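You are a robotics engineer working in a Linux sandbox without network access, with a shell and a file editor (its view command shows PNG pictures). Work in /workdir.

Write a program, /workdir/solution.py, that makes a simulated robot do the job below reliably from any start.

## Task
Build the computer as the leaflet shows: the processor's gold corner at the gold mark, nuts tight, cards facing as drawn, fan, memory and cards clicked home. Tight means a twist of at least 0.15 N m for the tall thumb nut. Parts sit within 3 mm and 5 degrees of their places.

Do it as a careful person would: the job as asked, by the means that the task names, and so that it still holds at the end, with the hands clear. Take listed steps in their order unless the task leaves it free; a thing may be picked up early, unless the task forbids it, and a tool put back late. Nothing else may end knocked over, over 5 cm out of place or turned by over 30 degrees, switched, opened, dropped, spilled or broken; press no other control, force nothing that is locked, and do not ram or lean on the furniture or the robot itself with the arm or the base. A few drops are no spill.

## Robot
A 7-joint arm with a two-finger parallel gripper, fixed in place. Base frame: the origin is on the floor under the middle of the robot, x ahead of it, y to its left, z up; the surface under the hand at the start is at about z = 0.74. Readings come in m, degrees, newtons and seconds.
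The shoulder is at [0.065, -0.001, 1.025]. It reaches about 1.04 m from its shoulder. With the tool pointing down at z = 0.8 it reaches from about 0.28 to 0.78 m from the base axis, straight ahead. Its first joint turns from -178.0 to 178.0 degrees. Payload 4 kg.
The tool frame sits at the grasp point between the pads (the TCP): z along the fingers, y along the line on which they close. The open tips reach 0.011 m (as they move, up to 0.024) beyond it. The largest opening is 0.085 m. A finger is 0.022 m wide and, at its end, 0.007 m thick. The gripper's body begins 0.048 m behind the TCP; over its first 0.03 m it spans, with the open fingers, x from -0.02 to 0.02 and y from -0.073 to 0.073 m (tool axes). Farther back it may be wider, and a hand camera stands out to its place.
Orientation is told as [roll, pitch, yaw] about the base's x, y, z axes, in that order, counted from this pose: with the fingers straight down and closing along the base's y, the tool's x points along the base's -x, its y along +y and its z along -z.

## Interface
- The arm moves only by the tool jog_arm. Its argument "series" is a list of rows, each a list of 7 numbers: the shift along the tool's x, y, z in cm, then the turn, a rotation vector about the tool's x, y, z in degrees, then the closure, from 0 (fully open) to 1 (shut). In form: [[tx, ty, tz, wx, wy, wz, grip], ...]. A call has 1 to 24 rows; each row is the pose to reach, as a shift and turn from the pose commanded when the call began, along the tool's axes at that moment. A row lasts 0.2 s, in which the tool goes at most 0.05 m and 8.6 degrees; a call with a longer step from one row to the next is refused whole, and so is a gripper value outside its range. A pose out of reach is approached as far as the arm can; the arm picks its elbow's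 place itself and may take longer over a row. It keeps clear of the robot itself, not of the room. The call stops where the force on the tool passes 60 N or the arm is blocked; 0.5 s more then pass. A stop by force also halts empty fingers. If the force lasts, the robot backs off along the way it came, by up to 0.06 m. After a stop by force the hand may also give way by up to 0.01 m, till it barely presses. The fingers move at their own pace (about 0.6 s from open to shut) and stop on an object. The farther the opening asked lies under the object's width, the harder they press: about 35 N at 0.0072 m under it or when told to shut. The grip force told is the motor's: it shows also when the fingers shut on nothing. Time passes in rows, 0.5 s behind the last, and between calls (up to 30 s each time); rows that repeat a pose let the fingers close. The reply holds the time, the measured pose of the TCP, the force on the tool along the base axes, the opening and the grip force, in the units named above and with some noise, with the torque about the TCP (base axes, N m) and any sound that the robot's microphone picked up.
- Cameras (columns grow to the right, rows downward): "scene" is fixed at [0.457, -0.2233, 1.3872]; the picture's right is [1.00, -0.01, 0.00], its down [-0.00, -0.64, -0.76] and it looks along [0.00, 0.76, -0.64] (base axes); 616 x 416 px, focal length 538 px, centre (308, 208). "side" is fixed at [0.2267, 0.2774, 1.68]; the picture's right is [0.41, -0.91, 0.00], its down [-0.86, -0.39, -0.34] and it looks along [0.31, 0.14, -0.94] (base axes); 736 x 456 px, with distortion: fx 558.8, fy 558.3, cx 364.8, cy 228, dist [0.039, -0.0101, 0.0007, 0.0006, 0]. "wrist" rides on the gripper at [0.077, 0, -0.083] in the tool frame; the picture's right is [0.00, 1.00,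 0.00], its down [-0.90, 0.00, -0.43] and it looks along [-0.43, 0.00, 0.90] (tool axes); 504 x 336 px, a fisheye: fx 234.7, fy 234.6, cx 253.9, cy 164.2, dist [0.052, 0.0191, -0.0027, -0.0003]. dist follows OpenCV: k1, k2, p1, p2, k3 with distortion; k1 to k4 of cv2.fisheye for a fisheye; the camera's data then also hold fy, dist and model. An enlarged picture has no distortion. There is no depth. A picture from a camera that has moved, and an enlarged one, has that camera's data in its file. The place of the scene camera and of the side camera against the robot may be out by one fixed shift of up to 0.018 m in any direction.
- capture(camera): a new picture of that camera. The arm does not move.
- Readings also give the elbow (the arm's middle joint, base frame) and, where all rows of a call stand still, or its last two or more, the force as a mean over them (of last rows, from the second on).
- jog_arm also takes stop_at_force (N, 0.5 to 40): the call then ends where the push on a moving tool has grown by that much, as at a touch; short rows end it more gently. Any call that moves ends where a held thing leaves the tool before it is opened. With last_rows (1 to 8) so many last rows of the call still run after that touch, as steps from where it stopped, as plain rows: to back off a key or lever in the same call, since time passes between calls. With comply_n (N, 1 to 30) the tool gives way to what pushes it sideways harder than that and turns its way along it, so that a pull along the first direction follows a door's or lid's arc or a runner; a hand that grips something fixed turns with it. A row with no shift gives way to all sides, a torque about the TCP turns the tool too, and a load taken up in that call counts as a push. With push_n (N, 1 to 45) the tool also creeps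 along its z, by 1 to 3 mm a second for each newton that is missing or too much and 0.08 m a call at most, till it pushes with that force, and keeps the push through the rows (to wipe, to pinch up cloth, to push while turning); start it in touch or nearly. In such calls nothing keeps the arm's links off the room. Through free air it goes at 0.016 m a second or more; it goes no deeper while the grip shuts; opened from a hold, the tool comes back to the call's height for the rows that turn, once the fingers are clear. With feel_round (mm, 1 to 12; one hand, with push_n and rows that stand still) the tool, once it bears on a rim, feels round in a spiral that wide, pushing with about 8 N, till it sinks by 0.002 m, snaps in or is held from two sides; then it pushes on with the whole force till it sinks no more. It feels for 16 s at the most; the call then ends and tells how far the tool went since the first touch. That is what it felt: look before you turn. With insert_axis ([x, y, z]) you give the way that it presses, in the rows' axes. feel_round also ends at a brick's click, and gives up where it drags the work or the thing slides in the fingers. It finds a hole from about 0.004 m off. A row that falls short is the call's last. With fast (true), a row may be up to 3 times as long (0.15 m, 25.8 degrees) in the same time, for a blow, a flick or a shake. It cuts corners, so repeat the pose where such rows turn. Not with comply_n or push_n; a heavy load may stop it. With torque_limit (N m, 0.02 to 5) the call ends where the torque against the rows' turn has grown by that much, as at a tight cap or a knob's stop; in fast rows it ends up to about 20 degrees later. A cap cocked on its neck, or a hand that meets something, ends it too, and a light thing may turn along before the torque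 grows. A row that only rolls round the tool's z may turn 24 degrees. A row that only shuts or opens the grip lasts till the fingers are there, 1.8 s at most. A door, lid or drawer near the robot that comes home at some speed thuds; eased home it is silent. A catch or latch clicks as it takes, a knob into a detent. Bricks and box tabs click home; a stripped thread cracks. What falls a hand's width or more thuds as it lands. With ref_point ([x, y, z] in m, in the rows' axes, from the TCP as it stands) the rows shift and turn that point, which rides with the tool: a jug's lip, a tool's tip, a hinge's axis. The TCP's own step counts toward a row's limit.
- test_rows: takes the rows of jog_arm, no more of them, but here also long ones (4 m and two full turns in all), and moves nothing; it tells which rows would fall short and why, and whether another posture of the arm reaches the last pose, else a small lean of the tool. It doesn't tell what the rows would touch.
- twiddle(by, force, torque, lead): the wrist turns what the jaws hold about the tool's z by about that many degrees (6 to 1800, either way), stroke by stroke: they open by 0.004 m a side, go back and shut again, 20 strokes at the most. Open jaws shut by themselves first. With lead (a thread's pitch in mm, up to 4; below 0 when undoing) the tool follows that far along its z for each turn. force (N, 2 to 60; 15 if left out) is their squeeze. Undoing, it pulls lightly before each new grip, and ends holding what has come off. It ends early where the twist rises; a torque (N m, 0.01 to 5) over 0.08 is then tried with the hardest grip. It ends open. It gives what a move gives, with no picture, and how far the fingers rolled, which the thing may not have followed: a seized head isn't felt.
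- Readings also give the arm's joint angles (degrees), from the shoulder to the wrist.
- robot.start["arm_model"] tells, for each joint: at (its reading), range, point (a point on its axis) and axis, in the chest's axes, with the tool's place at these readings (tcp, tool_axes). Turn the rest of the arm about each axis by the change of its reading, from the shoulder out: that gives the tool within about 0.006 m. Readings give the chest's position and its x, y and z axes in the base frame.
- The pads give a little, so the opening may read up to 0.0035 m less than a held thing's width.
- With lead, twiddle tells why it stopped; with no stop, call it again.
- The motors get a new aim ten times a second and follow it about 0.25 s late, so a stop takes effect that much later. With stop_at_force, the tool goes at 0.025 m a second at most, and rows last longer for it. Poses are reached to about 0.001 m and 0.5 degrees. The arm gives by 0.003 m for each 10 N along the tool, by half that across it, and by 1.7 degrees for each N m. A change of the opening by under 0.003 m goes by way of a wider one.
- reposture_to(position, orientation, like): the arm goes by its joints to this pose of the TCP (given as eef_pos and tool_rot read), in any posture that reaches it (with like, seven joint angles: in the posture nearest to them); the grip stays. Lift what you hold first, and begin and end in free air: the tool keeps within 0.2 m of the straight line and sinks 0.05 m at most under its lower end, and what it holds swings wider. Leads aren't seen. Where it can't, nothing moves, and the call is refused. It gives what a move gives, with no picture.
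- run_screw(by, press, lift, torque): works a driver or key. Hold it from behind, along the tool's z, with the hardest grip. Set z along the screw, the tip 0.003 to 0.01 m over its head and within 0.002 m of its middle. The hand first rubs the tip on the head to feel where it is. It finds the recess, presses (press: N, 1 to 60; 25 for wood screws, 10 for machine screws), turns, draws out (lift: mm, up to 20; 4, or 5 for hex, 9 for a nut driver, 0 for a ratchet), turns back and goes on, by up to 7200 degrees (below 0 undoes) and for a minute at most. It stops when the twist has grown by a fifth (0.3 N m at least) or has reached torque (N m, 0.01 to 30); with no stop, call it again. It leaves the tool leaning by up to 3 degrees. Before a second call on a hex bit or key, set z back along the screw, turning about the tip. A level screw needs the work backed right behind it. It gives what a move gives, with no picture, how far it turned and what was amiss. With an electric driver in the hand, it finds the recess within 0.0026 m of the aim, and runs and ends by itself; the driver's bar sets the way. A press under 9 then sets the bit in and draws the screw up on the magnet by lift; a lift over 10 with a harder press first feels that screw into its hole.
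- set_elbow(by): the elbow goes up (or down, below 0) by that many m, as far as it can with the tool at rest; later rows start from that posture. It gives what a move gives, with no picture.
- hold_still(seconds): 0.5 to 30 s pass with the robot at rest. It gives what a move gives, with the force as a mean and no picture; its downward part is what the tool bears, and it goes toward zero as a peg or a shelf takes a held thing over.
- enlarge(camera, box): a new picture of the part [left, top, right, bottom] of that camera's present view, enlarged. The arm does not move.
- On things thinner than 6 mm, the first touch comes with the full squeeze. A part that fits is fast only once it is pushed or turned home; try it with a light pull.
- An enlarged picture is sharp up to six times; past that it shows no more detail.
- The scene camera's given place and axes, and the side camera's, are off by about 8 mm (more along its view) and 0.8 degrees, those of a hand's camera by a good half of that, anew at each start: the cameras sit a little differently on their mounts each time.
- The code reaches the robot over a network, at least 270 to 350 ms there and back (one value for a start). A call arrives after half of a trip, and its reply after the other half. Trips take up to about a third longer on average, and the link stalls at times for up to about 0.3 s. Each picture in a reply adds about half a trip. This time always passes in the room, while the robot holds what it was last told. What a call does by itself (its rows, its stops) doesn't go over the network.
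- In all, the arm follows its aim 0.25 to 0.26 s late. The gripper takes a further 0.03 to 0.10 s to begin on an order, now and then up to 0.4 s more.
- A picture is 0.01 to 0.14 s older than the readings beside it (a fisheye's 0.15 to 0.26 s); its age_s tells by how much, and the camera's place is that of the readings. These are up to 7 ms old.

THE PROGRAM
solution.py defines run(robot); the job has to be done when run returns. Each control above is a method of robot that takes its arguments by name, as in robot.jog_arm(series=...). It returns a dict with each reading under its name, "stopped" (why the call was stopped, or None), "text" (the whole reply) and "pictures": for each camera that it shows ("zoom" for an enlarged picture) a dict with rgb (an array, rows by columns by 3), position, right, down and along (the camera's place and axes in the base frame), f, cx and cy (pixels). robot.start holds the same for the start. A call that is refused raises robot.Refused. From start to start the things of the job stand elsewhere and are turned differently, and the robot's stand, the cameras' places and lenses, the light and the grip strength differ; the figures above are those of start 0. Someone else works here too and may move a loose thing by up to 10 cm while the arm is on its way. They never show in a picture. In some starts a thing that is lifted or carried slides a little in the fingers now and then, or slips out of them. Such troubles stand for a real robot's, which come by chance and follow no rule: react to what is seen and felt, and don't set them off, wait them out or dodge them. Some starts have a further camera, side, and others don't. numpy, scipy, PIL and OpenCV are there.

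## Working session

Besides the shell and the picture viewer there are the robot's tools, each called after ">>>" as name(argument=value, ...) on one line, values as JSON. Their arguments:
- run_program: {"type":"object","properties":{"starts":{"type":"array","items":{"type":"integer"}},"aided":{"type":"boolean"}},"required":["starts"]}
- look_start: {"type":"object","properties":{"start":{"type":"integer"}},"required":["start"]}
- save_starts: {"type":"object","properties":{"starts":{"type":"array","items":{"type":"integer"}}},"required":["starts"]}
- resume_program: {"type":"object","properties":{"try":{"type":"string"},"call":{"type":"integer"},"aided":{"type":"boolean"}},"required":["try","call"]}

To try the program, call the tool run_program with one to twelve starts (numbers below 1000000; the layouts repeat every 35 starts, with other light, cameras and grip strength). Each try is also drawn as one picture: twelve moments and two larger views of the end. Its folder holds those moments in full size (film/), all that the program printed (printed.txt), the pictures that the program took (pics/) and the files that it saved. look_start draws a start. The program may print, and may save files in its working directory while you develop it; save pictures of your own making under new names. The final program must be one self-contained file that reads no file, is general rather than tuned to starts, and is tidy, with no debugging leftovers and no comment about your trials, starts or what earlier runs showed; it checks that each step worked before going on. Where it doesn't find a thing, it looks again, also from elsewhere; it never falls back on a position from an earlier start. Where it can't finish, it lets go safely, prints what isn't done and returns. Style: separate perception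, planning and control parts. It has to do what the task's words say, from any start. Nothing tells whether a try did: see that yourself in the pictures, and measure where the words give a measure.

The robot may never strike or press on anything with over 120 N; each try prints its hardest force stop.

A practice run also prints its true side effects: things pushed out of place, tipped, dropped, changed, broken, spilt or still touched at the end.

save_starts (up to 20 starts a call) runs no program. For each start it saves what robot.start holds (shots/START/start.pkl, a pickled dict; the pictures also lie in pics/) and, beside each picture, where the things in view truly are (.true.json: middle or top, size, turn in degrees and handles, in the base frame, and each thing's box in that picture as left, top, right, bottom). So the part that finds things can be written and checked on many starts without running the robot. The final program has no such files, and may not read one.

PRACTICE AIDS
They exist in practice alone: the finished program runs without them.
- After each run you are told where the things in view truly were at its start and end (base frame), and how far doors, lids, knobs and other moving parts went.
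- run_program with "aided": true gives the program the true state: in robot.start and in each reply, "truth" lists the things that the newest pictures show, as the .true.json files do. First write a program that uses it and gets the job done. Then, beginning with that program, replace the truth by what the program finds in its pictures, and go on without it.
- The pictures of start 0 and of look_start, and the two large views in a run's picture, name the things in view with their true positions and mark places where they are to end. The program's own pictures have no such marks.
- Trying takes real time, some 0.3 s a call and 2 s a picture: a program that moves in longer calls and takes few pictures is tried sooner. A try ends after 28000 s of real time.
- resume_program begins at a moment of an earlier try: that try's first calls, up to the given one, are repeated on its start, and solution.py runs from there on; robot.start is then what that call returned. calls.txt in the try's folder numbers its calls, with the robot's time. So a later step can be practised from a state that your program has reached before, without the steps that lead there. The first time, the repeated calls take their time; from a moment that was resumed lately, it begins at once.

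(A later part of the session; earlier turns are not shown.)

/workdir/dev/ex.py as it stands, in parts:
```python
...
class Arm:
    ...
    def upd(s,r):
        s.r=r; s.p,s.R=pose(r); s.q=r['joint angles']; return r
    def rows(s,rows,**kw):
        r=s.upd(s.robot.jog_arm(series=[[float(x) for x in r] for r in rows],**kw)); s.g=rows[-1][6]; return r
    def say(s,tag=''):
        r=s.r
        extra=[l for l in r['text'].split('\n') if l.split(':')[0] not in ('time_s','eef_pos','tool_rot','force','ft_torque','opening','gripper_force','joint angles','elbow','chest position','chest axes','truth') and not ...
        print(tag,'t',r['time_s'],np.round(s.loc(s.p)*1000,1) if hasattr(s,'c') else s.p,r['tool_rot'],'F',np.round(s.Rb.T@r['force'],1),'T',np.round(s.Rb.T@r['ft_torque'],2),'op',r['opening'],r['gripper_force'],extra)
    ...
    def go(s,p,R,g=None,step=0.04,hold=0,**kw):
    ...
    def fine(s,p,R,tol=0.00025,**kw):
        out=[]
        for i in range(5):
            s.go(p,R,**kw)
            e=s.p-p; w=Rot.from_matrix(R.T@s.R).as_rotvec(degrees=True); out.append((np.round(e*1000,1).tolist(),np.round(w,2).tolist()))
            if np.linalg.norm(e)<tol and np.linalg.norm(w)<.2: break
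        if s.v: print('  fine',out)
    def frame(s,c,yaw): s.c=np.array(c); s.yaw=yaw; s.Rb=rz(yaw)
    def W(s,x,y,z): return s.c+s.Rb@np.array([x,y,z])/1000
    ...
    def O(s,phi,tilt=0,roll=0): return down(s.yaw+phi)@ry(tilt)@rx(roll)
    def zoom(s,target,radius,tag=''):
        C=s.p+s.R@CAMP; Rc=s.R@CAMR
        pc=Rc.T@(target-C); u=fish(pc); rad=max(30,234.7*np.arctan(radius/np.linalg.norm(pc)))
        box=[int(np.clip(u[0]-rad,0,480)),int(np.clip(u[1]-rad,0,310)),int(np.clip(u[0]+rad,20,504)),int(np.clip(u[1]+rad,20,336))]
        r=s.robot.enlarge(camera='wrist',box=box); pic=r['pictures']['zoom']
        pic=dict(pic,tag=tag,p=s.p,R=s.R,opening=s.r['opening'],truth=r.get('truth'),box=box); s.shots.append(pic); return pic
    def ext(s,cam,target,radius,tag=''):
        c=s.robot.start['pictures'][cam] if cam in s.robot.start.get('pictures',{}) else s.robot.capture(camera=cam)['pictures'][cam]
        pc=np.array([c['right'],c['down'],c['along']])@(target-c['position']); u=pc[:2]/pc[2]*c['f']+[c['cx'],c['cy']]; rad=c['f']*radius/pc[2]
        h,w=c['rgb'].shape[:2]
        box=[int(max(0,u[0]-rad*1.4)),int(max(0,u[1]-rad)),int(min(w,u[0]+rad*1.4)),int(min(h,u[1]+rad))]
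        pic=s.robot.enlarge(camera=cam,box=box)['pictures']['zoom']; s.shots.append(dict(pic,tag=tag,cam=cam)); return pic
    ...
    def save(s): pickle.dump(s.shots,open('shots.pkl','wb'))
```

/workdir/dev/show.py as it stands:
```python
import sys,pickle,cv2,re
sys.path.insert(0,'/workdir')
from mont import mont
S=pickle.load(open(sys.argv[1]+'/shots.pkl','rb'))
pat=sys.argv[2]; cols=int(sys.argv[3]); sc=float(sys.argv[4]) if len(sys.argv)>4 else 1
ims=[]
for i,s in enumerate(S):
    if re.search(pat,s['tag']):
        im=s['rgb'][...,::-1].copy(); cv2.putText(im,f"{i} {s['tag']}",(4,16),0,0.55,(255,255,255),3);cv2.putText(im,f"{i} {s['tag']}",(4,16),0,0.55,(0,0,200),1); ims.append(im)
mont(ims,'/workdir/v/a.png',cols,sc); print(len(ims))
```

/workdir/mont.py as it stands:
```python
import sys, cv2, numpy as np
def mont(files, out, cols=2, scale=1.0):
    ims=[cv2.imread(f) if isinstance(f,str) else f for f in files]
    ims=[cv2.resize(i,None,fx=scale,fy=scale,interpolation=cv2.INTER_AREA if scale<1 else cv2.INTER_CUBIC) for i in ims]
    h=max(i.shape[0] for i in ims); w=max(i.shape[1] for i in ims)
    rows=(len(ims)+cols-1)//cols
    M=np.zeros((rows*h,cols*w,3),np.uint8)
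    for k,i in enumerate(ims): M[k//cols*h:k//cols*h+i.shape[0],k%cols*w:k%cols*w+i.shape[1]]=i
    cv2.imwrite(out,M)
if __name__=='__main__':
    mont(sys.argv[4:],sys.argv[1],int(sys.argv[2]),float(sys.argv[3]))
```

View /workdir/v/a.png

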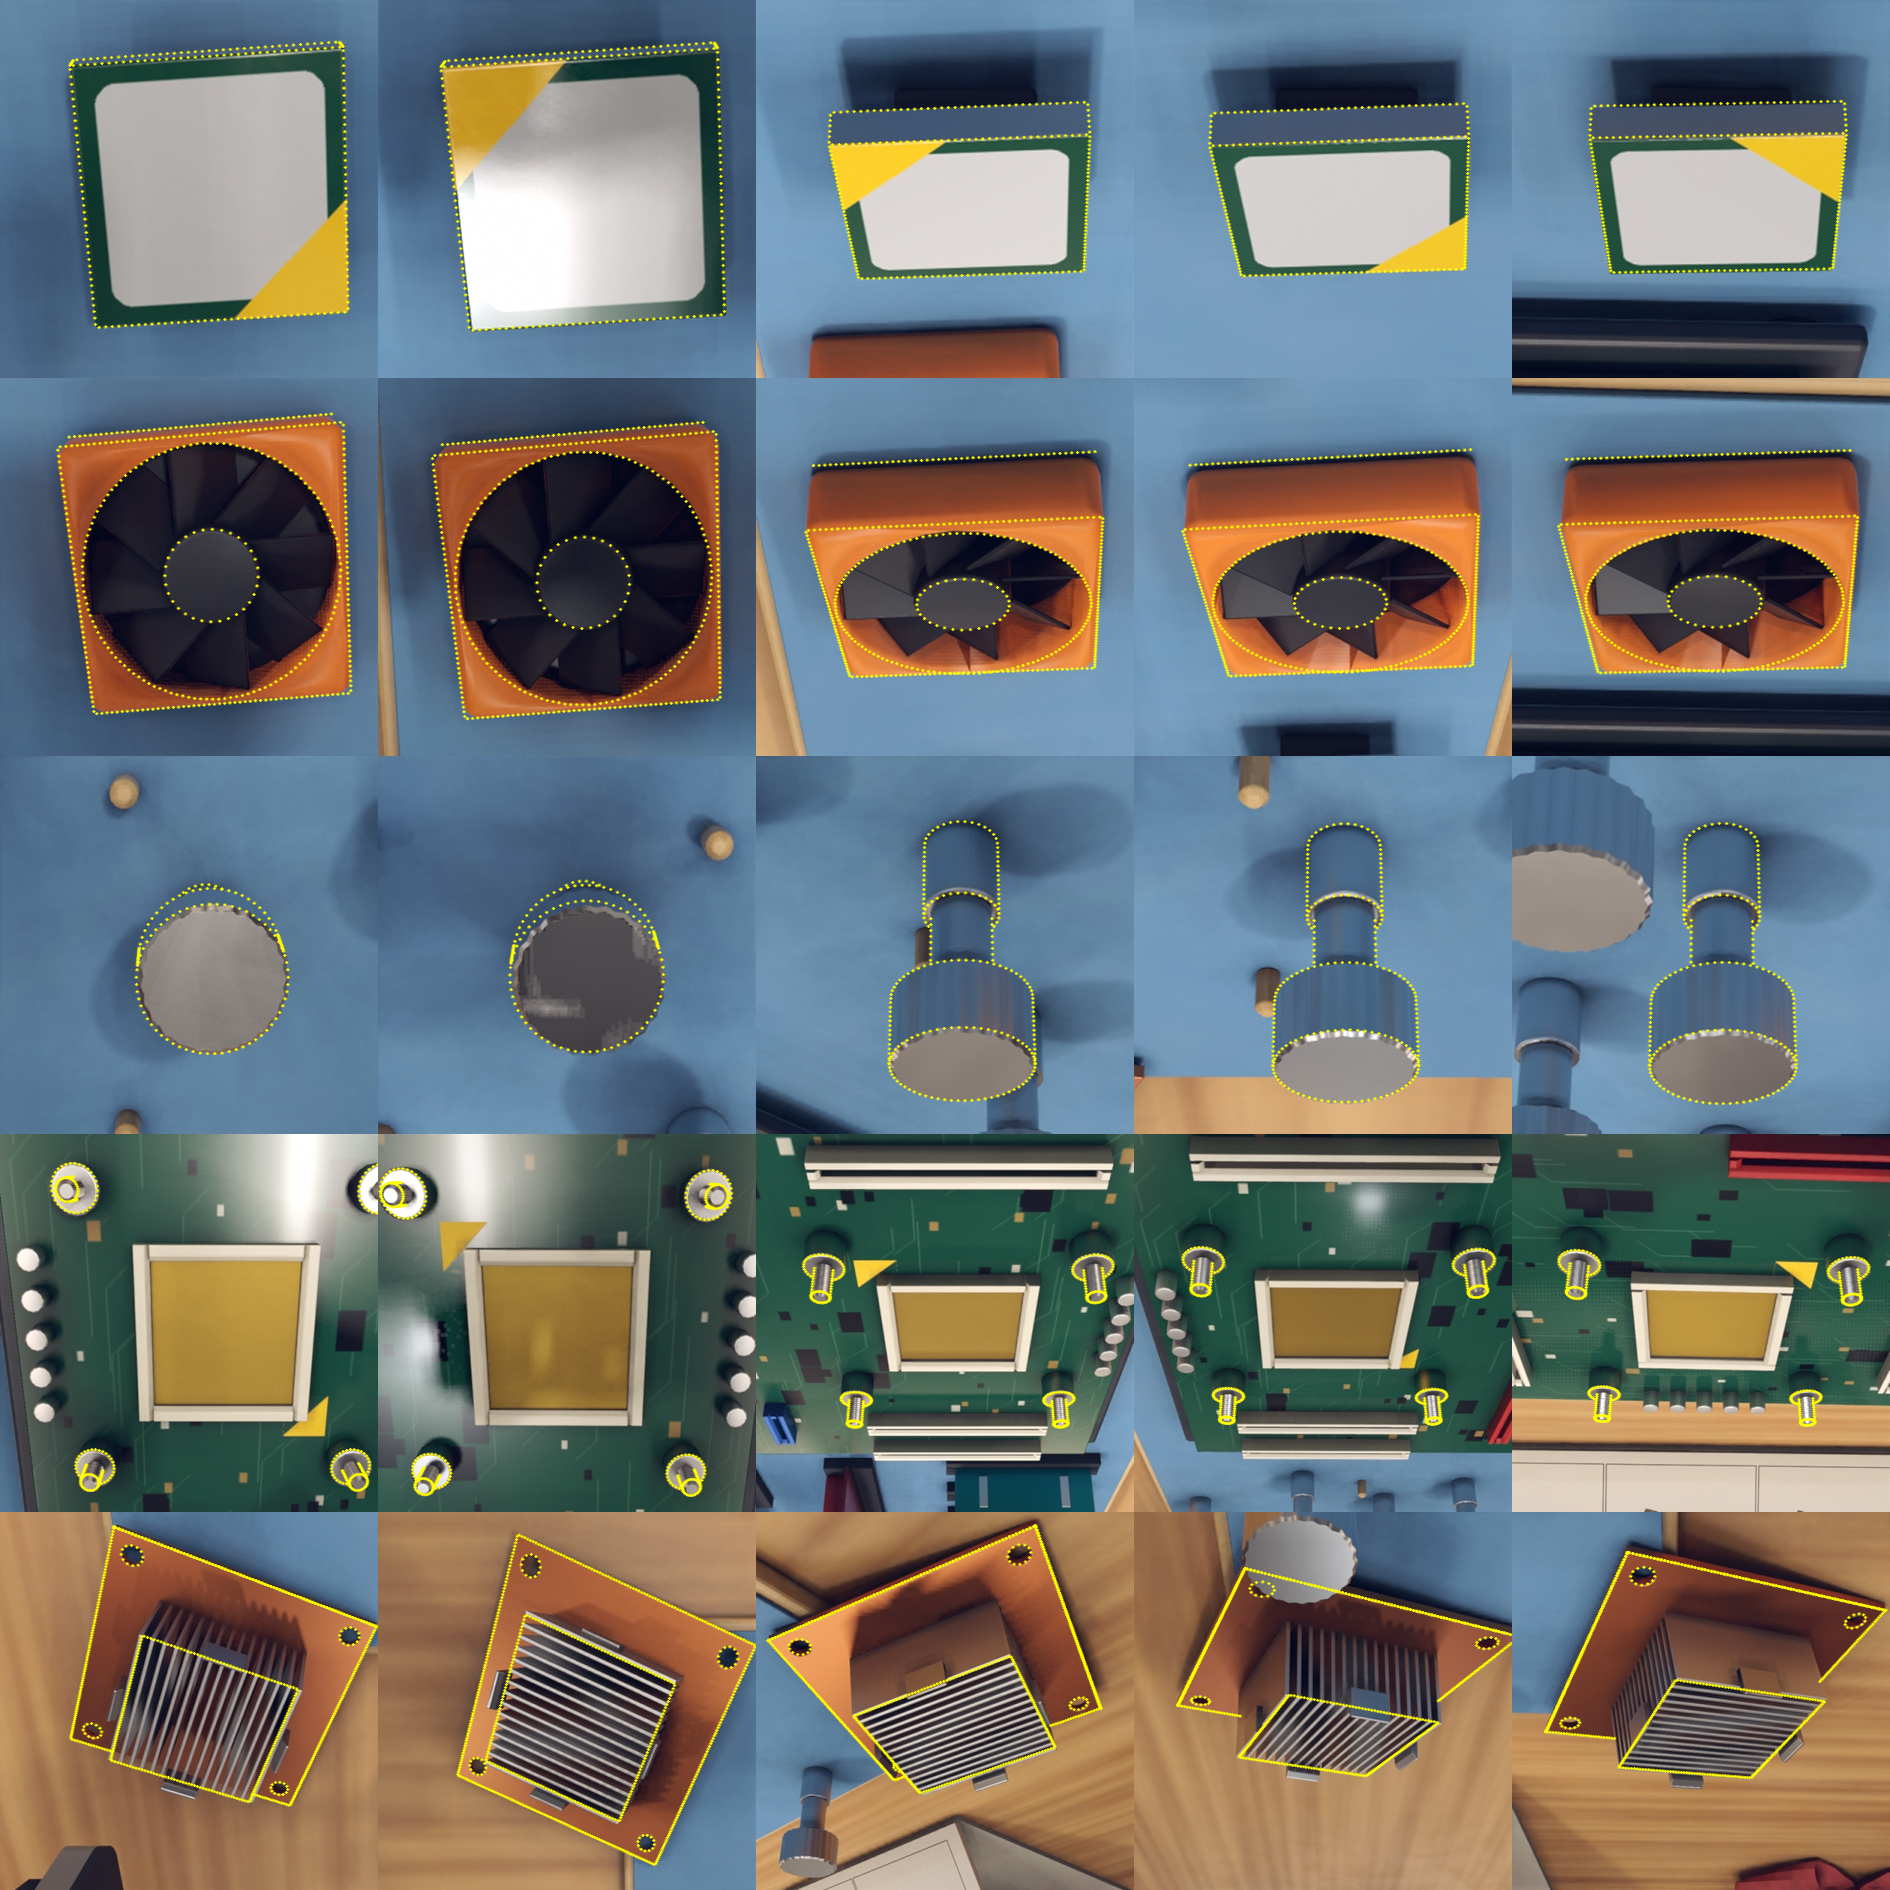

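```bash
cd /workdir; cat > solution.py <<'E'
import sys; sys.path.insert(0,'/workdir/dev')
from ex import *
def run(robot):
    a=Arm(robot)
    a.frame([.51709,.42893,.751],-45.34)
    a.go(a.W(-180,-130,100),a.O(0))
    for g in (0,.2,.4,.5,.6,.75,.9,1):
        a.go(a.W(-180,-130,60),a.O(0),g=g,hold=3); a.say(f'g{g}')
        a.zoom(a.p+a.R@[0,0,.01],.075,f'fing{g}')
        a.fine(a.W(-180,-130,30),a.O(0))
        a.go(a.W(-180,-130,5),a.O(0),step=.002,stop_at_force=3); a.say('  touch')
        a.upd(robot.hold_still(seconds=1)); a.say('  held')
    a.go(a.W(-180,-130,60),a.O(0),g=.35)
    a.go(a.W(-75,-150,70),a.O(4))
    a.fine(a.W(-75,-150,50),a.O(4))
    a.fine(a.W(-75,-150,16.3-3+21.5),a.O(4))
    a.rows([[0,0,0,0,0,0,.62]]); a.say('grip')
    a.zoom(a.p+a.R@[0,0,.02],.04,'cpu grip')
    a.go(a.W(-75,-150,90),a.O(4)); a.say('lift')
    a.go(a.W(0,32,90),a.O(0))
    a.fine(a.W(0,32,55),a.O(0))
    a.zoom(a.p+a.R@[0,0,.02],.04,'cpu over'); a.ext('scene',a.W(0,32,30),.04,'cpu over')
    a.go(a.W(0,32,40),a.O(0),step=.001,stop_at_force=4); a.say('  touch')
    a.zoom(a.p+a.R@[0,0,.02],.04,'cpu in'); a.ext('scene',a.W(0,32,30),.04,'cpu in')
    a.rows([[0,0,0,0,0,0,.45]]); a.say('open')
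    a.go(a.W(0,32,90),a.O(0)); a.zoom(a.W(0,32,26),.04,'cpu done');a.ext('scene',a.W(0,32,30),.04,'cpu done')
    a.save()
E
```

```text
(no output)
```

>>> run_program(starts=[0])

```text
start 0: the program ran to its end; ended at 128 s after 104 calls; force stops 0; side effects: none; picture: runs/007_start0/film.png
truly, at the start (base frame, m): main board middle [0.517, 0.429, 0.769], turned -45.0 degrees; processor middle [0.358, 0.377, 0.764], turned -41.0 degrees; heat sink middle [0.378, 0.702, 0.765], turned -157.0 degrees; tall thumb nut middle [0.376, 0.566, 0.772], turned 18.0 degrees; tall thumb nut middle [0.362, 0.522, 0.772], turned -45.0 degrees; tall thumb nut middle [0.446, 0.644, 0.772], turned 76.0 degrees; tall thumb nut middle [0.43, 0.576, 0.772], turned 142.0 degrees; orange fan middle [0.419, 0.311, 0.758], turned -40.0 degrees; memory module middle [0.666, 0.371, 0.767], turned -45.0 degrees; memory module middle [0.692, 0.345, 0.767], turned -45.0 degrees; memory module middle [0.718, 0.319, 0.767], turned -45.0 degrees; memory module middle [0.744, 0.293, 0.767], turned -45.0 degrees; red graphics card middle [0.635, 0.269, 0.78], turned -45.0 degrees; blue flash drive middle [0.566, 0.167, 0.773], turned -45.0 degrees; yellow sound card middle [0.586, 0.234, 0.774], turned -45.0 degrees; purple radio card middle [0.504, 0.226, 0.77], turned -45.0 degrees
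truly, at the end (base frame, m): main board middle [0.517, 0.429, 0.769], turned -45.0 degrees; processor middle [0.54, 0.451, 0.774], turned -45.0 degrees; heat sink middle [0.378, 0.702, 0.765], turned -157.0 degrees; tall thumb nut middle [0.376, 0.566, 0.772], turned 18.0 degrees; tall thumb nut middle [0.362, 0.522, 0.772], turned -45.0 degrees; tall thumb nut middle [0.446, 0.644, 0.772], turned 76.0 degrees; tall thumb nut middle [0.43, 0.576, 0.772], turned 142.0 degrees; orange fan middle [0.419, 0.311, 0.758], turned -40.0 degrees; memory module middle [0.666, 0.371, 0.767], turned -45.0 degrees; memory module middle [0.692, 0.345, 0.767], turned -45.0 degrees; memory module middle [0.718, 0.319, 0.767], turned -45.0 degrees; memory module middle [0.744, 0.293, 0.767], turned -45.0 degrees; red graphics card middle [0.635, 0.269, 0.78], turned -45.0 degrees; blue flash drive middle [0.566, 0.167, 0.773], turned -45.0 degrees; yellow sound card middle [0.586, 0.234, 0.774], turned -45.0 degrees; purple radio card middle [0.504, 0.226, 0.77], turned -45.0 degrees
, 0.06]), ([-1.0, -0.5, -1.1], [-0.1, -0.0, 0.06])]
  touch t 81.5 [-180.1 -130.6   24.2] [0.1, 0.0, -45.4] F [1.3 0.6 1.2] T [-0.01  0.04  0.04] op 0.0086 0.1 ["stopped in row 5: the force on the tool changed by as much as was asked; the commanded pose now lies on the row's line, as far along as the tool got"]
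  held t 83.4 [-180.2 -130.5   24.3] [0.1, 0.0, -45.4] F [-0.4  0.4  0.5] T [-0.01  0.01 -0.01] op 0.0086 0.1 ['mean force: [0.03, -0.08, 0.52]']
g1 t 85.0 [-179.7 -129.6   58. ] [0.1, 0.0, -45.4] F [0.8 0.8 0.7] T [-0.01  0.01  0.  ] op 0.0 27.8 ['mean force: [-0.04, -0.59, 0.55]']
  fine [([-0.5, 1.2, 2.5], [0.4, 0.1, -0.44]), ([-0.6, -1.8, -0.2], [0.0, -0.2, 0.06]), ([0.9, 0.5, -0.5], [-0.1, -0.1, 0.06]), ([-0.0, 0.4, 0.6], [-0.3, 0.1, 0.06]), ([-0.0, -0.8, -0.9], [0.4, 0.1, 0.06])]
  touch t 92.5 [-178.5 -130.9   23.8] [-0.4, 0.1, -45.4] F [ 0.7 -0.3  0.1] T [-0.01  0.04  0.  ] op 0.0 28.0 ["stopped in row 5: the force on the tool changed by as much as was asked; the commanded pose now lies on the row's line, as far along as the tool got"]
  held t 94.3 [-179.  -130.3   24.1] [-0.4, 0.1, -45.4] F [-0.8 -0.3  0.4] T [ 0.04  0.01 -0.02] op 0.0 28.0 ['mean force: [0.13, 0.04, 0.17]']
  fine [([-0.3, -0.4, 0.8], [0.1, -0.2, -0.24]), ([-0.4, 0.2, -0.2], [-0.2, 0.1, 0.16]), ([-0.6, 0.7, -0.3], [-0.1, -0.0, 0.06]), ([0.6, 0.6, -0.2], [-0.1, 0.1, 0.06]), ([0.6, 0.5, -0.1], [0.3, -0.3, -0.54])]
  fine [([-1.3, -0.9, 0.6], [-0.0, 0.1, 0.06]), ([1.0, -0.0, -0.3], [-0.1, -0.0, 0.06]), ([-0.5, -0.1, -0.1], [-0.1, -0.0, 0.06]), ([-0.3, -0.1, 0.0], [-0.1, -0.0, 0.06]), ([1.1, 0.2, -1.4], [-0.1, -0.0, 0.06])]
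grip t 109.1 [ -74.3 -148.5   33.9] [-0.2, 0.4, -41.3] F [-0.2 -0.4  0.4] T [-0.01 -0.01 -0.02] op 0.0374 20.3 ['mean force: [-0.18, -0.17, 0.21]']
lift t 111.0 [ -75.8 -149.2   89.8] [0.0, -0.3, -41.3] F [ 0.9  0.8 -1.6] T [-0.01 -0.02 -0.05] op 0.0374 20.3 []
  fine [([-1.1, 0.6, 2.4], [-0.1, 0.3, 0.06]), ([-0.7, -1.0, -2.6], [0.5, -0.1, 0.06]), ([-0.3, -0.2, 0.5], [-0.3, -0.1, 0.06]), ([0.1, -0.3, -1.2], [-0.2, -0.1, 0.06]), ([-0.1, -0.9, 0.1], [0.2, 0.3, -0.44])]
  touch t 122.8 [ 0.4 31.7 45.3] [-0.3, 0.1, -45.3] F [-0.1 -0.4  1.3] T [0.01 0.01 0.03] op 0.0374 20.4 ["stopped in row 15: the force on the tool changed by as much as was asked; the commanded pose now lies on the row's line, as far along as the tool got"]
open t 125.6 [ 0.1 31.2 45.3] [-0.3, 0.0, -45.3] F [-0.2 -0.2  0.3] T [-0.01 -0.01 -0.01] op 0.047 0.1 ['mean force: [0.07, 0.08, 0.2]']
```

```bash
cd /workdir; d=$(ls -d runs/* | tail -1); echo $d; cat $d/printed.txt; python3 dev/show.py $d '.' 5 0.65
```

```text
runs/007_start0
g0 t 5.2 [-179.8 -130.5   59.6] [0.2, -0.3, -44.9] F [-1.1 -0.  -0.1] T [ 0.   -0.01 -0.01] op 0.0853 0.0 ['mean force: [-0.09, 0.17, -0.36]']
  fine [([-0.2, 0.0, -0.3], [0.2, 0.0, 0.06]), ([-0.2, -0.3, 0.0], [0.1, 0.1, 0.06]), ([-0.0, -0.6, -0.2], [-0.2, -0.3, 0.06]), ([-0.0, -0.4, -0.3], [0.1, 0.1, 0.06]), ([0.1, -0.6, -0.3], [0.1, 0.1, 0.06])]
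  touch t 14.2 [-179.6 -129.3   10.8] [-0.1, 0.0, -45.4] F [ 0.4 -1.   1.2] T [ 0.02  0.04 -0.01] op 0.0853 0.0 ["stopped in row 13: the force on the tool changed by as much as was asked; the commanded pose now lies on the row's line, as far along as the tool got"]
  held t 15.9 [-179.7 -128.9   10.8] [-0.1, 0.1, -45.4] F [0.1 0.8 0.3] T [0.02 0.02 0.  ] op 0.0853 0.2 ['mean force: [-0.06, -0.24, 0.49]']
g0.2 t 17.8 [-178.6 -130.1   60.1] [0.3, -0.3, -45.4] F [-0.1 -0.9 -1.6] T [-0.    0.01  0.  ] op 0.0683 0.1 ['mean force: [-0.35, -0.32, 0.27]']
  fine [([-0.1, 1.5, 0.2], [0.1, 0.1, -0.44]), ([-0.5, -0.6, 0.4], [-0.0, 0.1, 0.06]), ([-0.4, -0.5, -0.7], [-0.0, 0.1, 0.06]), ([-0.1, 0.5, 0.2], [-0.0, 0.1, 0.06]), ([0.7, -0.4, 0.2], [-0.0, 0.1, 0.06])]
  touch t 26.0 [-180.  -130.7   16.8] [0.2, -0.3, -45.4] F [ 0.1 -1.   0.7] T [-0.04 -0.    0.01] op 0.0683 0.0 ["stopped in row 9: the force on the tool changed by as much as was asked; the commanded pose now lies on the row's line, as far along as the tool got"]
  held t 27.9 [-180.1 -130.7   16.8] [0.3, -0.3, -45.4] F [ 0.  -0.7  0.5] T [0.01 0.01 0.  ] op 0.0683 0.1 ['mean force: [0.03, -0.12, 0.08]']
g0.4 t 29.7 [-178.  -128.4   60.8] [-0.2, 0.1, -45.4] F [-0.4 -0.5  0.2] T [-0.01 -0.   -0.04] op 0.0514 0.2 ['mean force: [0.18, -0.18, 0.36]']
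  fine [([-0.9, -1.2, -0.2], [0.1, 0.0, 0.06]), ([-0.2, 0.6, 0.1], [0.2, 0.1, 0.06]), ([-0.4, 0.4, 0.1], [-0.2, -0.3, -0.44]), ([-0.4, -0.5, 0.0], [0.1, 0.1, 0.06]), ([0.8, 0.6, 0.2], [0.2, 0.1, 0.06])]
  touch t 37.4 [-181.7 -129.2   20.6] [0.1, 0.0, -45.4] F [-0.1 -0.1  1.2] T [-0.04 -0.   -0.03] op 0.0516 0.4 ["stopped in row 6: the force on the tool changed by as much as was asked; the commanded pose now lies on the row's line, as far along as the tool got"]
  held t 39.2 [-181.7 -129.2   20.6] [0.2, 0.0, -45.4] F [ 1.3 -0.3  0.6] T [-0.04 -0.01 -0.01] op 0.0513 0.0 ['mean force: [-0.02, -0.01, 0.46]']
g0.5 t 40.8 [-179.2 -128.7   64.2] [0.2, 0.0, -45.4] F [0.3 0.6 0.6] T [-0.    0.03  0.01] op 0.0424 0.0 ['mean force: [0.03, -0.09, 1.07]']
  fine [([-1.9, -1.2, -0.8], [0.1, -0.1, 0.06]), ([0.1, -0.3, -1.2], [0.1, 0.0, 0.06]), ([-0.1, 0.6, -1.2], [0.1, -0.1, 0.06]), ([-0.1, -0.5, -1.0], [-0.1, 0.2, -0.24]), ([-0.2, 1.0, 0.4], [-0.1, 0.2, 0.16])]
  touch t 48.4 [-179.5 -130.1   22.3] [0.0, 0.1, -45.6] F [-0.9 -0.2  0.3] T [ 0.01  0.02 -0.02] op 0.0424 0.4 ["stopped in row 6: the force on the tool changed by as much as was asked; the commanded pose now lies on the row's line, as far along as the tool got"]
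  held t 50.2 [-179.4 -130.1   22.4] [0.1, 0.1, -45.5] F [0.2 0.4 0.1] T [-0.03  0.03 -0.02] op 0.0424 0.6 ['mean force: [-0.09, -0.1, 0.1]']
g0.6 t 51.8 [-179.9 -128.3   60.8] [-0.3, -0.2, -45.0] F [0.5 0.1 1. ] T [ 0.01 -0.03  0.  ] op 0.0344 0.0 ['mean force: [-0.06, -0.25, 0.86]']
  fine [([-0.1, -1.6, -0.2], [-0.0, 0.1, 0.16]), ([-0.5, -0.2, -0.8], [-0.0, 0.1, 0.16]), ([0.4, 1.3, -0.1], [-0.3, -0.1, -0.14]), ([-0.9, -0.9, -0.7], [-0.2, -0.1, -0.14]), ([0.7, 0.4, 0.9], [0.1, 0.3, -0.14])]
  touch t 59.3 [-179.5 -128.9   23.2] [-0.1, 0.2, -45.2] F [-0.6 -0.5  0.9] T [-0.04 -0.01  0.  ] op 0.0344 0.0 ["stopped in row 5: the force on the tool changed by as much as was asked; the commanded pose now lies on the row's line, as far along as the tool got"]
  held t 61.2 [-179.5 -128.8   23.2] [-0.1, 0.3, -45.2] F [-0.   0.8  0.5] T [ 0.02 -0.02 -0.02] op 0.0344 0.0 ['mean force: [-0.04, -0.33, 0.3]']
g0.75 t 62.8 [-180.4 -130.6   58.6] [0.0, -0.3, -45.6] F [ 0.5 -0.1 -0.3] T [ 0.03  0.03 -0.01] op 0.0213 0.0 ['mean force: [-0.19, 0.04, 0.33]']
  fine [([1.3, 0.5, 0.2], [0.1, -0.3, 0.26]), ([-1.3, -1.1, 0.0], [0.1, 0.4, -0.24]), ([-0.4, 1.3, 0.0], [0.1, -0.3, 0.26]), ([0.2, 0.2, 1.0], [-0.4, 0.1, -0.24]), ([-1.2, 0.0, 0.5], [0.4, -0.0, -0.24])]
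  touch t 70.3 [-180.4 -131.    24.1] [-0.4, 0.0, -45.6] F [ 0.4 -0.1 -0.3] T [ 0.   -0.01 -0.01] op 0.0215 0.1 ["stopped in row 5: the force on the tool changed by as much as was asked; the commanded pose now lies on the row's line, as far along as the tool got"]
  held t 72.1 [-179.8 -130.3   24.2] [-0.4, 0.0, -45.6] F [ 0.2  0.9 -0.3] T [ 0.03  0.01 -0.03] op 0.0216 0.1 ['mean force: [-0.01, -0.02, 0.04]']
g0.9 t 73.8 [-179.7 -129.8   59.7] [0.3, 0.0, -45.0] F [-0.1  0.2  0.5] T [-0.01 -0.   -0.03] op 0.0086 0.0 ['mean force: [0.03, -0.15, 0.38]']
  fine [([0.6, -0.1, 0.1], [0.3, 0.0, 0.26]), ([-1.4, 0.3, -0.5], [-0.4, 0.1, 0.16]), ([-0.0, 0.1, -0.2], [0.3, -0.0, -0.24]), ([0.8, 0.2, 1.4], [-0.2, -0.0, 0.06]), ([-1.0, -0.5, -1.1], [-0.1, -0.0, 0.06])]
  touch t 81.5 [-180.1 -130.6   24.2] [0.1, 0.0, -45.4] F [1.3 0.6 1.2] T [-0.01  0.04  0.04] op 0.0086 0.1 ["stopped in row 5: the force on the tool changed by as much as was asked; the commanded pose now lies on the row's line, as far along as the tool got"]
  held t 83.4 [-180.2 -130.5   24.3] [0.1, 0.0, -45.4] F [-0.4  0.4  0.5] T [-0.01  0.01 -0.01] op 0.0086 0.1 ['mean force: [0.03, -0.08, 0.52]']
g1 t 85.0 [-179.7 -129.6   58. ] [0.1, 0.0, -45.4] F [0.8 0.8 0.7] T [-0.01  0.01  0.  ] op 0.0 27.8 ['mean force: [-0.04, -0.59, 0.55]']
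  fine [([-0.5, 1.2, 2.5], [0.4, 0.1, -0.44]), ([-0.6, -1.8, -0.2], [0.0, -0.2, 0.06]), ([0.9, 0.5, -0.5], [-0.1, -0.1, 0.06]), ([-0.0, 0.4, 0.6], [-0.3, 0.1, 0.06]), ([-0.0, -0.8, -0.9], [0.4, 0.1, 0.06])]
  touch t 92.5 [-178.5 -130.9   23.8] [-0.4, 0.1, -45.4] F [ 0.7 -0.3  0.1] T [-0.01  0.04  0.  ] op 0.0 28.0 ["stopped in row 5: the force on the tool changed by as much as was asked; the commanded pose now lies on the row's line, as far along as the tool got"]
  held t 94.3 [-179.  -130.3   24.1] [-0.4, 0.1, -45.4] F [-0.8 -0.3  0.4] T [ 0.04  0.01 -0.02] op 0.0 28.0 ['mean force: [0.13, 0.04, 0.17]']
  fine [([-0.3, -0.4, 0.8], [0.1, -0.2, -0.24]), ([-0.4, 0.2, -0.2], [-0.2, 0.1, 0.16]), ([-0.6, 0.7, -0.3], [-0.1, -0.0, 0.06]), ([0.6, 0.6, -0.2], [-0.1, 0.1, 0.06]), ([0.6, 0.5, -0.1], [0.3, -0.3, -0.54])]
  fine [([-1.3, -0.9, 0.6], [-0.0, 0.1, 0.06]), ([1.0, -0.0, -0.3], [-0.1, -0.0, 0.06]), ([-0.5, -0.1, -0.1], [-0.1, -0.0, 0.06]), ([-0.3, -0.1, 0.0], [-0.1, -0.0, 0.06]), ([1.1, 0.2, -1.4], [-0.1, -0.0, 0.06])]
grip t 109.1 [ -74.3 -148.5   33.9] [-0.2, 0.4, -41.3] F [-0.2 -0.4  0.4] T [-0.01 -0.01 -0.02] op 0.0374 20.3 ['mean force: [-0.18, -0.17, 0.21]']
lift t 111.0 [ -75.8 -149.2   89.8] [0.0, -0.3, -41.3] F [ 0.9  0.8 -1.6] T [-0.01 -0.02 -0.05] op 0.0374 20.3 []
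  fine [([-1.1, 0.6, 2.4], [-0.1, 0.3, 0.06]), ([-0.7, -1.0, -2.6], [0.5, -0.1, 0.06]), ([-0.3, -0.2, 0.5], [-0.3, -0.1, 0.06]), ([0.1, -0.3, -1.2], [-0.2, -0.1, 0.06]), ([-0.1, -0.9, 0.1], [0.2, 0.3, -0.44])]
  touch t 122.8 [ 0.4 31.7 45.3] [-0.3, 0.1, -45.3] F [-0.1 -0.4  1.3] T [0.01 0.01 0.03] op 0.0374 20.4 ["stopped in row 15: the force on the tool changed by as much as was asked; the commanded pose now lies on the row's line, as far along as the tool got"]
open t 125.6 [ 0.1 31.2 45.3] [-0.3, 0.0, -45.3] F [-0.2 -0.2  0.3] T [-0.01 -0.01 -0.01] op 0.047 0.1 ['mean force: [0.07, 0.08, 0.2]']
15
```

View /workdir/v/a.png

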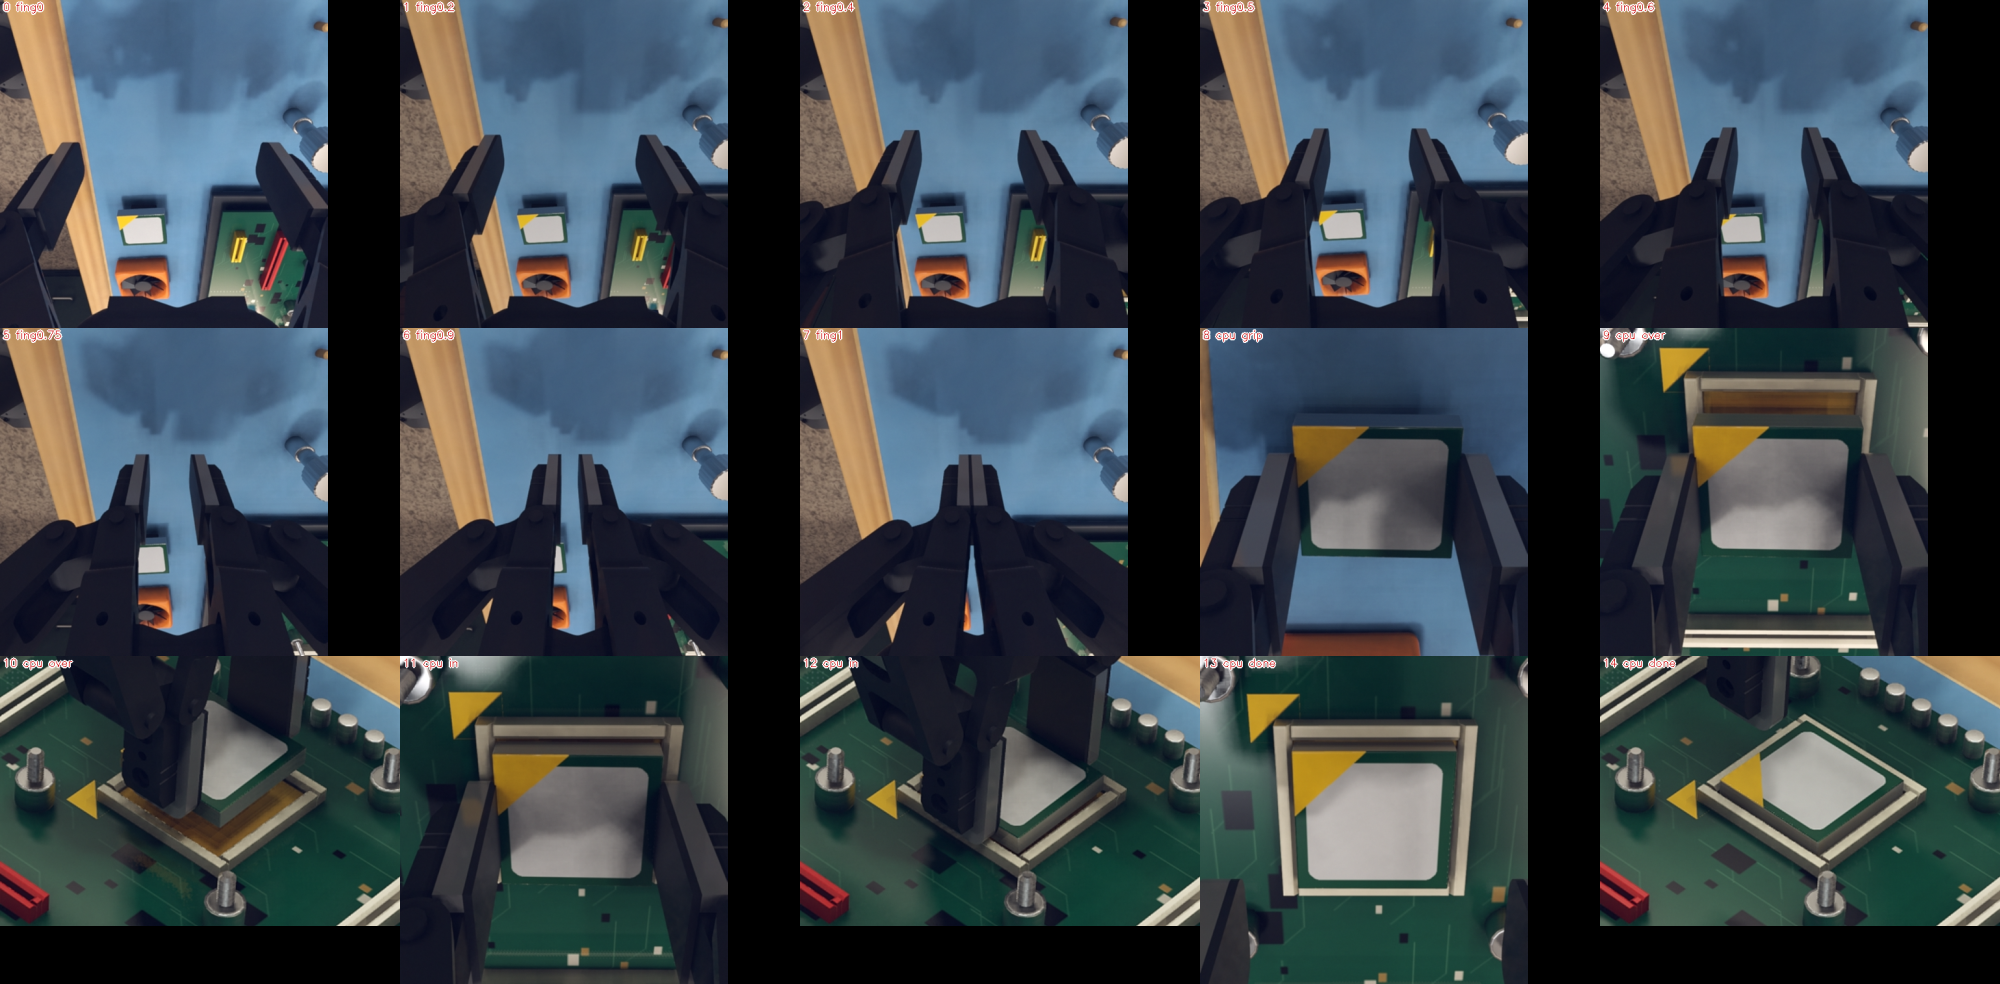

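```bash
cd /workdir; cat > solution.py <<'E'
import sys; sys.path.insert(0,'/workdir/dev')
from ex import *
np.set_printoptions(precision=2,suppress=True,linewidth=200)
def run(robot):
    a=Arm(robot)
    a.frame([.51709,.42893,.751],-45.34)
    a.go(a.W(0,0,100),a.O(0))
    p0,R_0=a.p,a.R; cmd=np.zeros(6)
    def step(d,n=1,hold=0,**kw):
        nonlocal cmd
        d=np.array(list(d)+[0]*(6-len(d)),float); cmd+=d
        rows=[list(d[:3]/10*k/n)+list(d[3:]*k/n)+[0] for k in range(1,n+1)]
        a.rows(rows+[rows[-1]]*hold,**kw); show(str(d)+f' n{n} h{hold} {kw}')
    def show(tag):
        m=np.r_[R_0.T@(a.p-p0)*1000,Rot.from_matrix(R_0.T@a.R).as_rotvec(degrees=True)]
        print(tag.ljust(50),'err',m-cmd,a.q)
    for i in range(4): step([0,0,0])
    for i in range(2): a.upd(robot.hold_still(seconds=2)); show('hold')
    for ax in (0,1,2):
        for s in (1,-1):
            for i in range(5): step(np.eye(3)[ax]*.5*s)
    for i in range(3): step([0,0,5],n=5)
    for i in range(3): step([0,0,-5],n=5)
    for i in range(3): step([0,0,5],n=5,stop_at_force=5)
    for i in range(3): step([0,0,-5],n=1,hold=6)
    for s in (1,-1):
        for i in range(4): step([0,0,0,0,0,.3*s])
    for s in (1,-1):
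        for i in range(4): step([0,0,0,0,.3*s,0])
E
```

```text
(no output)
```

>>> run_program(starts=[0])

```text
start 0: the program ran to its end; ended at 85 s after 66 calls; force stops 0; side effects: none; picture: runs/008_start0/film.png
truly, at the start (base frame, m): main board middle [0.517, 0.429, 0.769], turned -45.0 degrees; processor middle [0.358, 0.377, 0.764], turned -41.0 degrees; heat sink middle [0.378, 0.702, 0.765], turned -157.0 degrees; tall thumb nut middle [0.376, 0.566, 0.772], turned 18.0 degrees; tall thumb nut middle [0.362, 0.522, 0.772], turned -45.0 degrees; tall thumb nut middle [0.446, 0.644, 0.772], turned 76.0 degrees; tall thumb nut middle [0.43, 0.576, 0.772], turned 142.0 degrees; orange fan middle [0.419, 0.311, 0.758], turned -40.0 degrees; memory module middle [0.666, 0.371, 0.767], turned -45.0 degrees; memory module middle [0.692, 0.345, 0.767], turned -45.0 degrees; memory module middle [0.718, 0.319, 0.767], turned -45.0 degrees; memory module middle [0.744, 0.293, 0.767], turned -45.0 degrees; red graphics card middle [0.635, 0.269, 0.78], turned -45.0 degrees; blue flash drive middle [0.566, 0.167, 0.773], turned -45.0 degrees; yellow sound card middle [0.586, 0.234, 0.774], turned -45.0 degrees; purple radio card middle [0.504, 0.226, 0.77], turned -45.0 degrees
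truly, at the end (base frame, m): main board middle [0.517, 0.429, 0.769], turned -45.0 degrees; processor middle [0.358, 0.377, 0.764], turned -41.0 degrees; heat sink middle [0.378, 0.702, 0.765], turned -157.0 degrees; tall thumb nut middle [0.376, 0.566, 0.772], turned 18.0 degrees; tall thumb nut middle [0.362, 0.522, 0.772], turned -45.0 degrees; tall thumb nut middle [0.446, 0.644, 0.772], turned 76.0 degrees; tall thumb nut middle [0.43, 0.576, 0.772], turned 142.0 degrees; orange fan middle [0.419, 0.311, 0.758], turned -40.0 degrees; memory module middle [0.666, 0.371, 0.767], turned -45.0 degrees; memory module middle [0.692, 0.345, 0.767], turned -45.0 degrees; memory module middle [0.718, 0.319, 0.767], turned -45.0 degrees; memory module middle [0.744, 0.293, 0.767], turned -45.0 degrees; red graphics card middle [0.635, 0.269, 0.78], turned -45.0 degrees; blue flash drive middle [0.566, 0.167, 0.773], turned -45.0 degrees; yellow sound card middle [0.586, 0.234, 0.774], turned -45.0 degrees; purple radio card middle [0.504, 0.226, 0.77], turned -45.0 degrees
8, 69.7, 105.7]
[ 0.  0. -5.  0.  0.  0.] n1 h6 {}                 err [-0.48 -1.47  2.6  -0.1  -0.   -0.  ] [55.5, 54.9, 28.9, 60.3, -24.6, 70.2, 105.6]
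[ 0.  0. -5.  0.  0.  0.] n1 h6 {}                 err [ 0.43 -0.99  3.7  -0.1  -0.   -0.  ] [56.0, 54.9, 30.2, 59.9, -25.6, 71.0, 106.0]
[0.  0.  0.  0.  0.  0.3] n1 h0 {}                 err [ 0.43 -0.85  2.3  -0.1  -0.   -0.3 ] [56.0, 54.9, 30.2, 59.8, -25.5, 71.2, 106.0]
[0.  0.  0.  0.  0.  0.3] n1 h0 {}                 err [ 0.43 -0.85  3.1  -0.1   0.   -0.1 ] [56.1, 55.0, 30.3, 59.9, -25.6, 71.1, 105.5]
[0.  0.  0.  0.  0.  0.3] n1 h0 {}                 err [-0.56 -0.13  2.   -0.2  -0.   -0.4 ] [55.9, 55.0, 30.3, 59.6, -25.6, 71.3, 105.5]
[0.  0.  0.  0.  0.  0.3] n1 h0 {}                 err [-0.42 -0.28  2.2  -0.1   0.   -0.2 ] [56.0, 55.0, 30.4, 59.6, -25.7, 71.3, 105.1]
[ 0.   0.   0.   0.   0.  -0.3] n1 h0 {}           err [-0.21 -0.21  1.5  -0.1   0.   -0.4 ] [55.9, 54.9, 30.3, 59.5, -25.5, 71.4, 105.5]
[ 0.   0.   0.   0.   0.  -0.3] n1 h0 {}           err [-0.14 -1.13  1.4  -0.2  -0.   -0.1 ] [56.0, 54.8, 30.2, 59.8, -25.5, 71.2, 105.5]
[ 0.   0.   0.   0.   0.  -0.3] n1 h0 {}           err [-0.92 -0.77  1.7  -0.1  -0.   -0.3 ] [55.8, 54.9, 30.1, 59.6, -25.4, 71.3, 106.0]
[ 0.   0.   0.   0.   0.  -0.3] n1 h0 {}           err [-0.56 -0.7   1.3  -0.1  -0.   -0.  ] [55.9, 54.8, 30.1, 59.6, -25.4, 71.3, 105.9]
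[0.  0.  0.  0.  0.3 0. ] n1 h0 {}                 err [-0.64 -0.77  1.5  -0.1  -0.3  -0.  ] [55.9, 54.8, 30.1, 59.6, -25.4, 71.3, 105.9]
[0.  0.  0.  0.  0.3 0. ] n1 h0 {}                 err [-1.98 -0.55  1.51 -0.1   0.1  -0.  ] [55.2, 54.8, 29.7, 59.6, -25.8, 71.4, 106.5]
[0.  0.  0.  0.  0.3 0. ] n1 h0 {}                 err [-1.34 -0.63  1.61 -0.1  -0.2  -0.  ] [55.3, 54.8, 29.7, 59.6, -25.8, 71.4, 106.4]
[0.  0.  0.  0.  0.3 0. ] n1 h0 {}                 err [-0.71 -1.41  1.6  -0.1   0.2  -0.5 ] [54.8, 54.6, 29.2, 59.8, -26.0, 71.4, 107.2]
[ 0.   0.   0.   0.  -0.3  0. ] n1 h0 {}           err [-0.43 -1.69  1.7  -0.1  -0.1  -0.5 ] [55.3, 54.6, 29.5, 59.9, -25.7, 71.2, 106.9]
[ 0.   0.   0.   0.  -0.3  0. ] n1 h0 {}           err [-0.78 -1.9   1.21 -0.2   0.3  -0.5 ] [55.1, 54.5, 29.4, 60.0, -25.8, 71.2, 107.0]
[ 0.   0.   0.   0.  -0.3  0. ] n1 h0 {}           err [ 0.07 -1.2   2.4  -0.2  -0.1  -0.5 ] [55.7, 54.7, 29.7, 59.9, -25.4, 71.1, 106.4]
[ 0.   0.   0.   0.  -0.3  0. ] n1 h0 {}           err [ 0.14 -1.41  1.2  -0.2   0.2  -0.4 ] [55.7, 54.7, 29.7, 59.9, -25.3, 71.2, 106.4]
```

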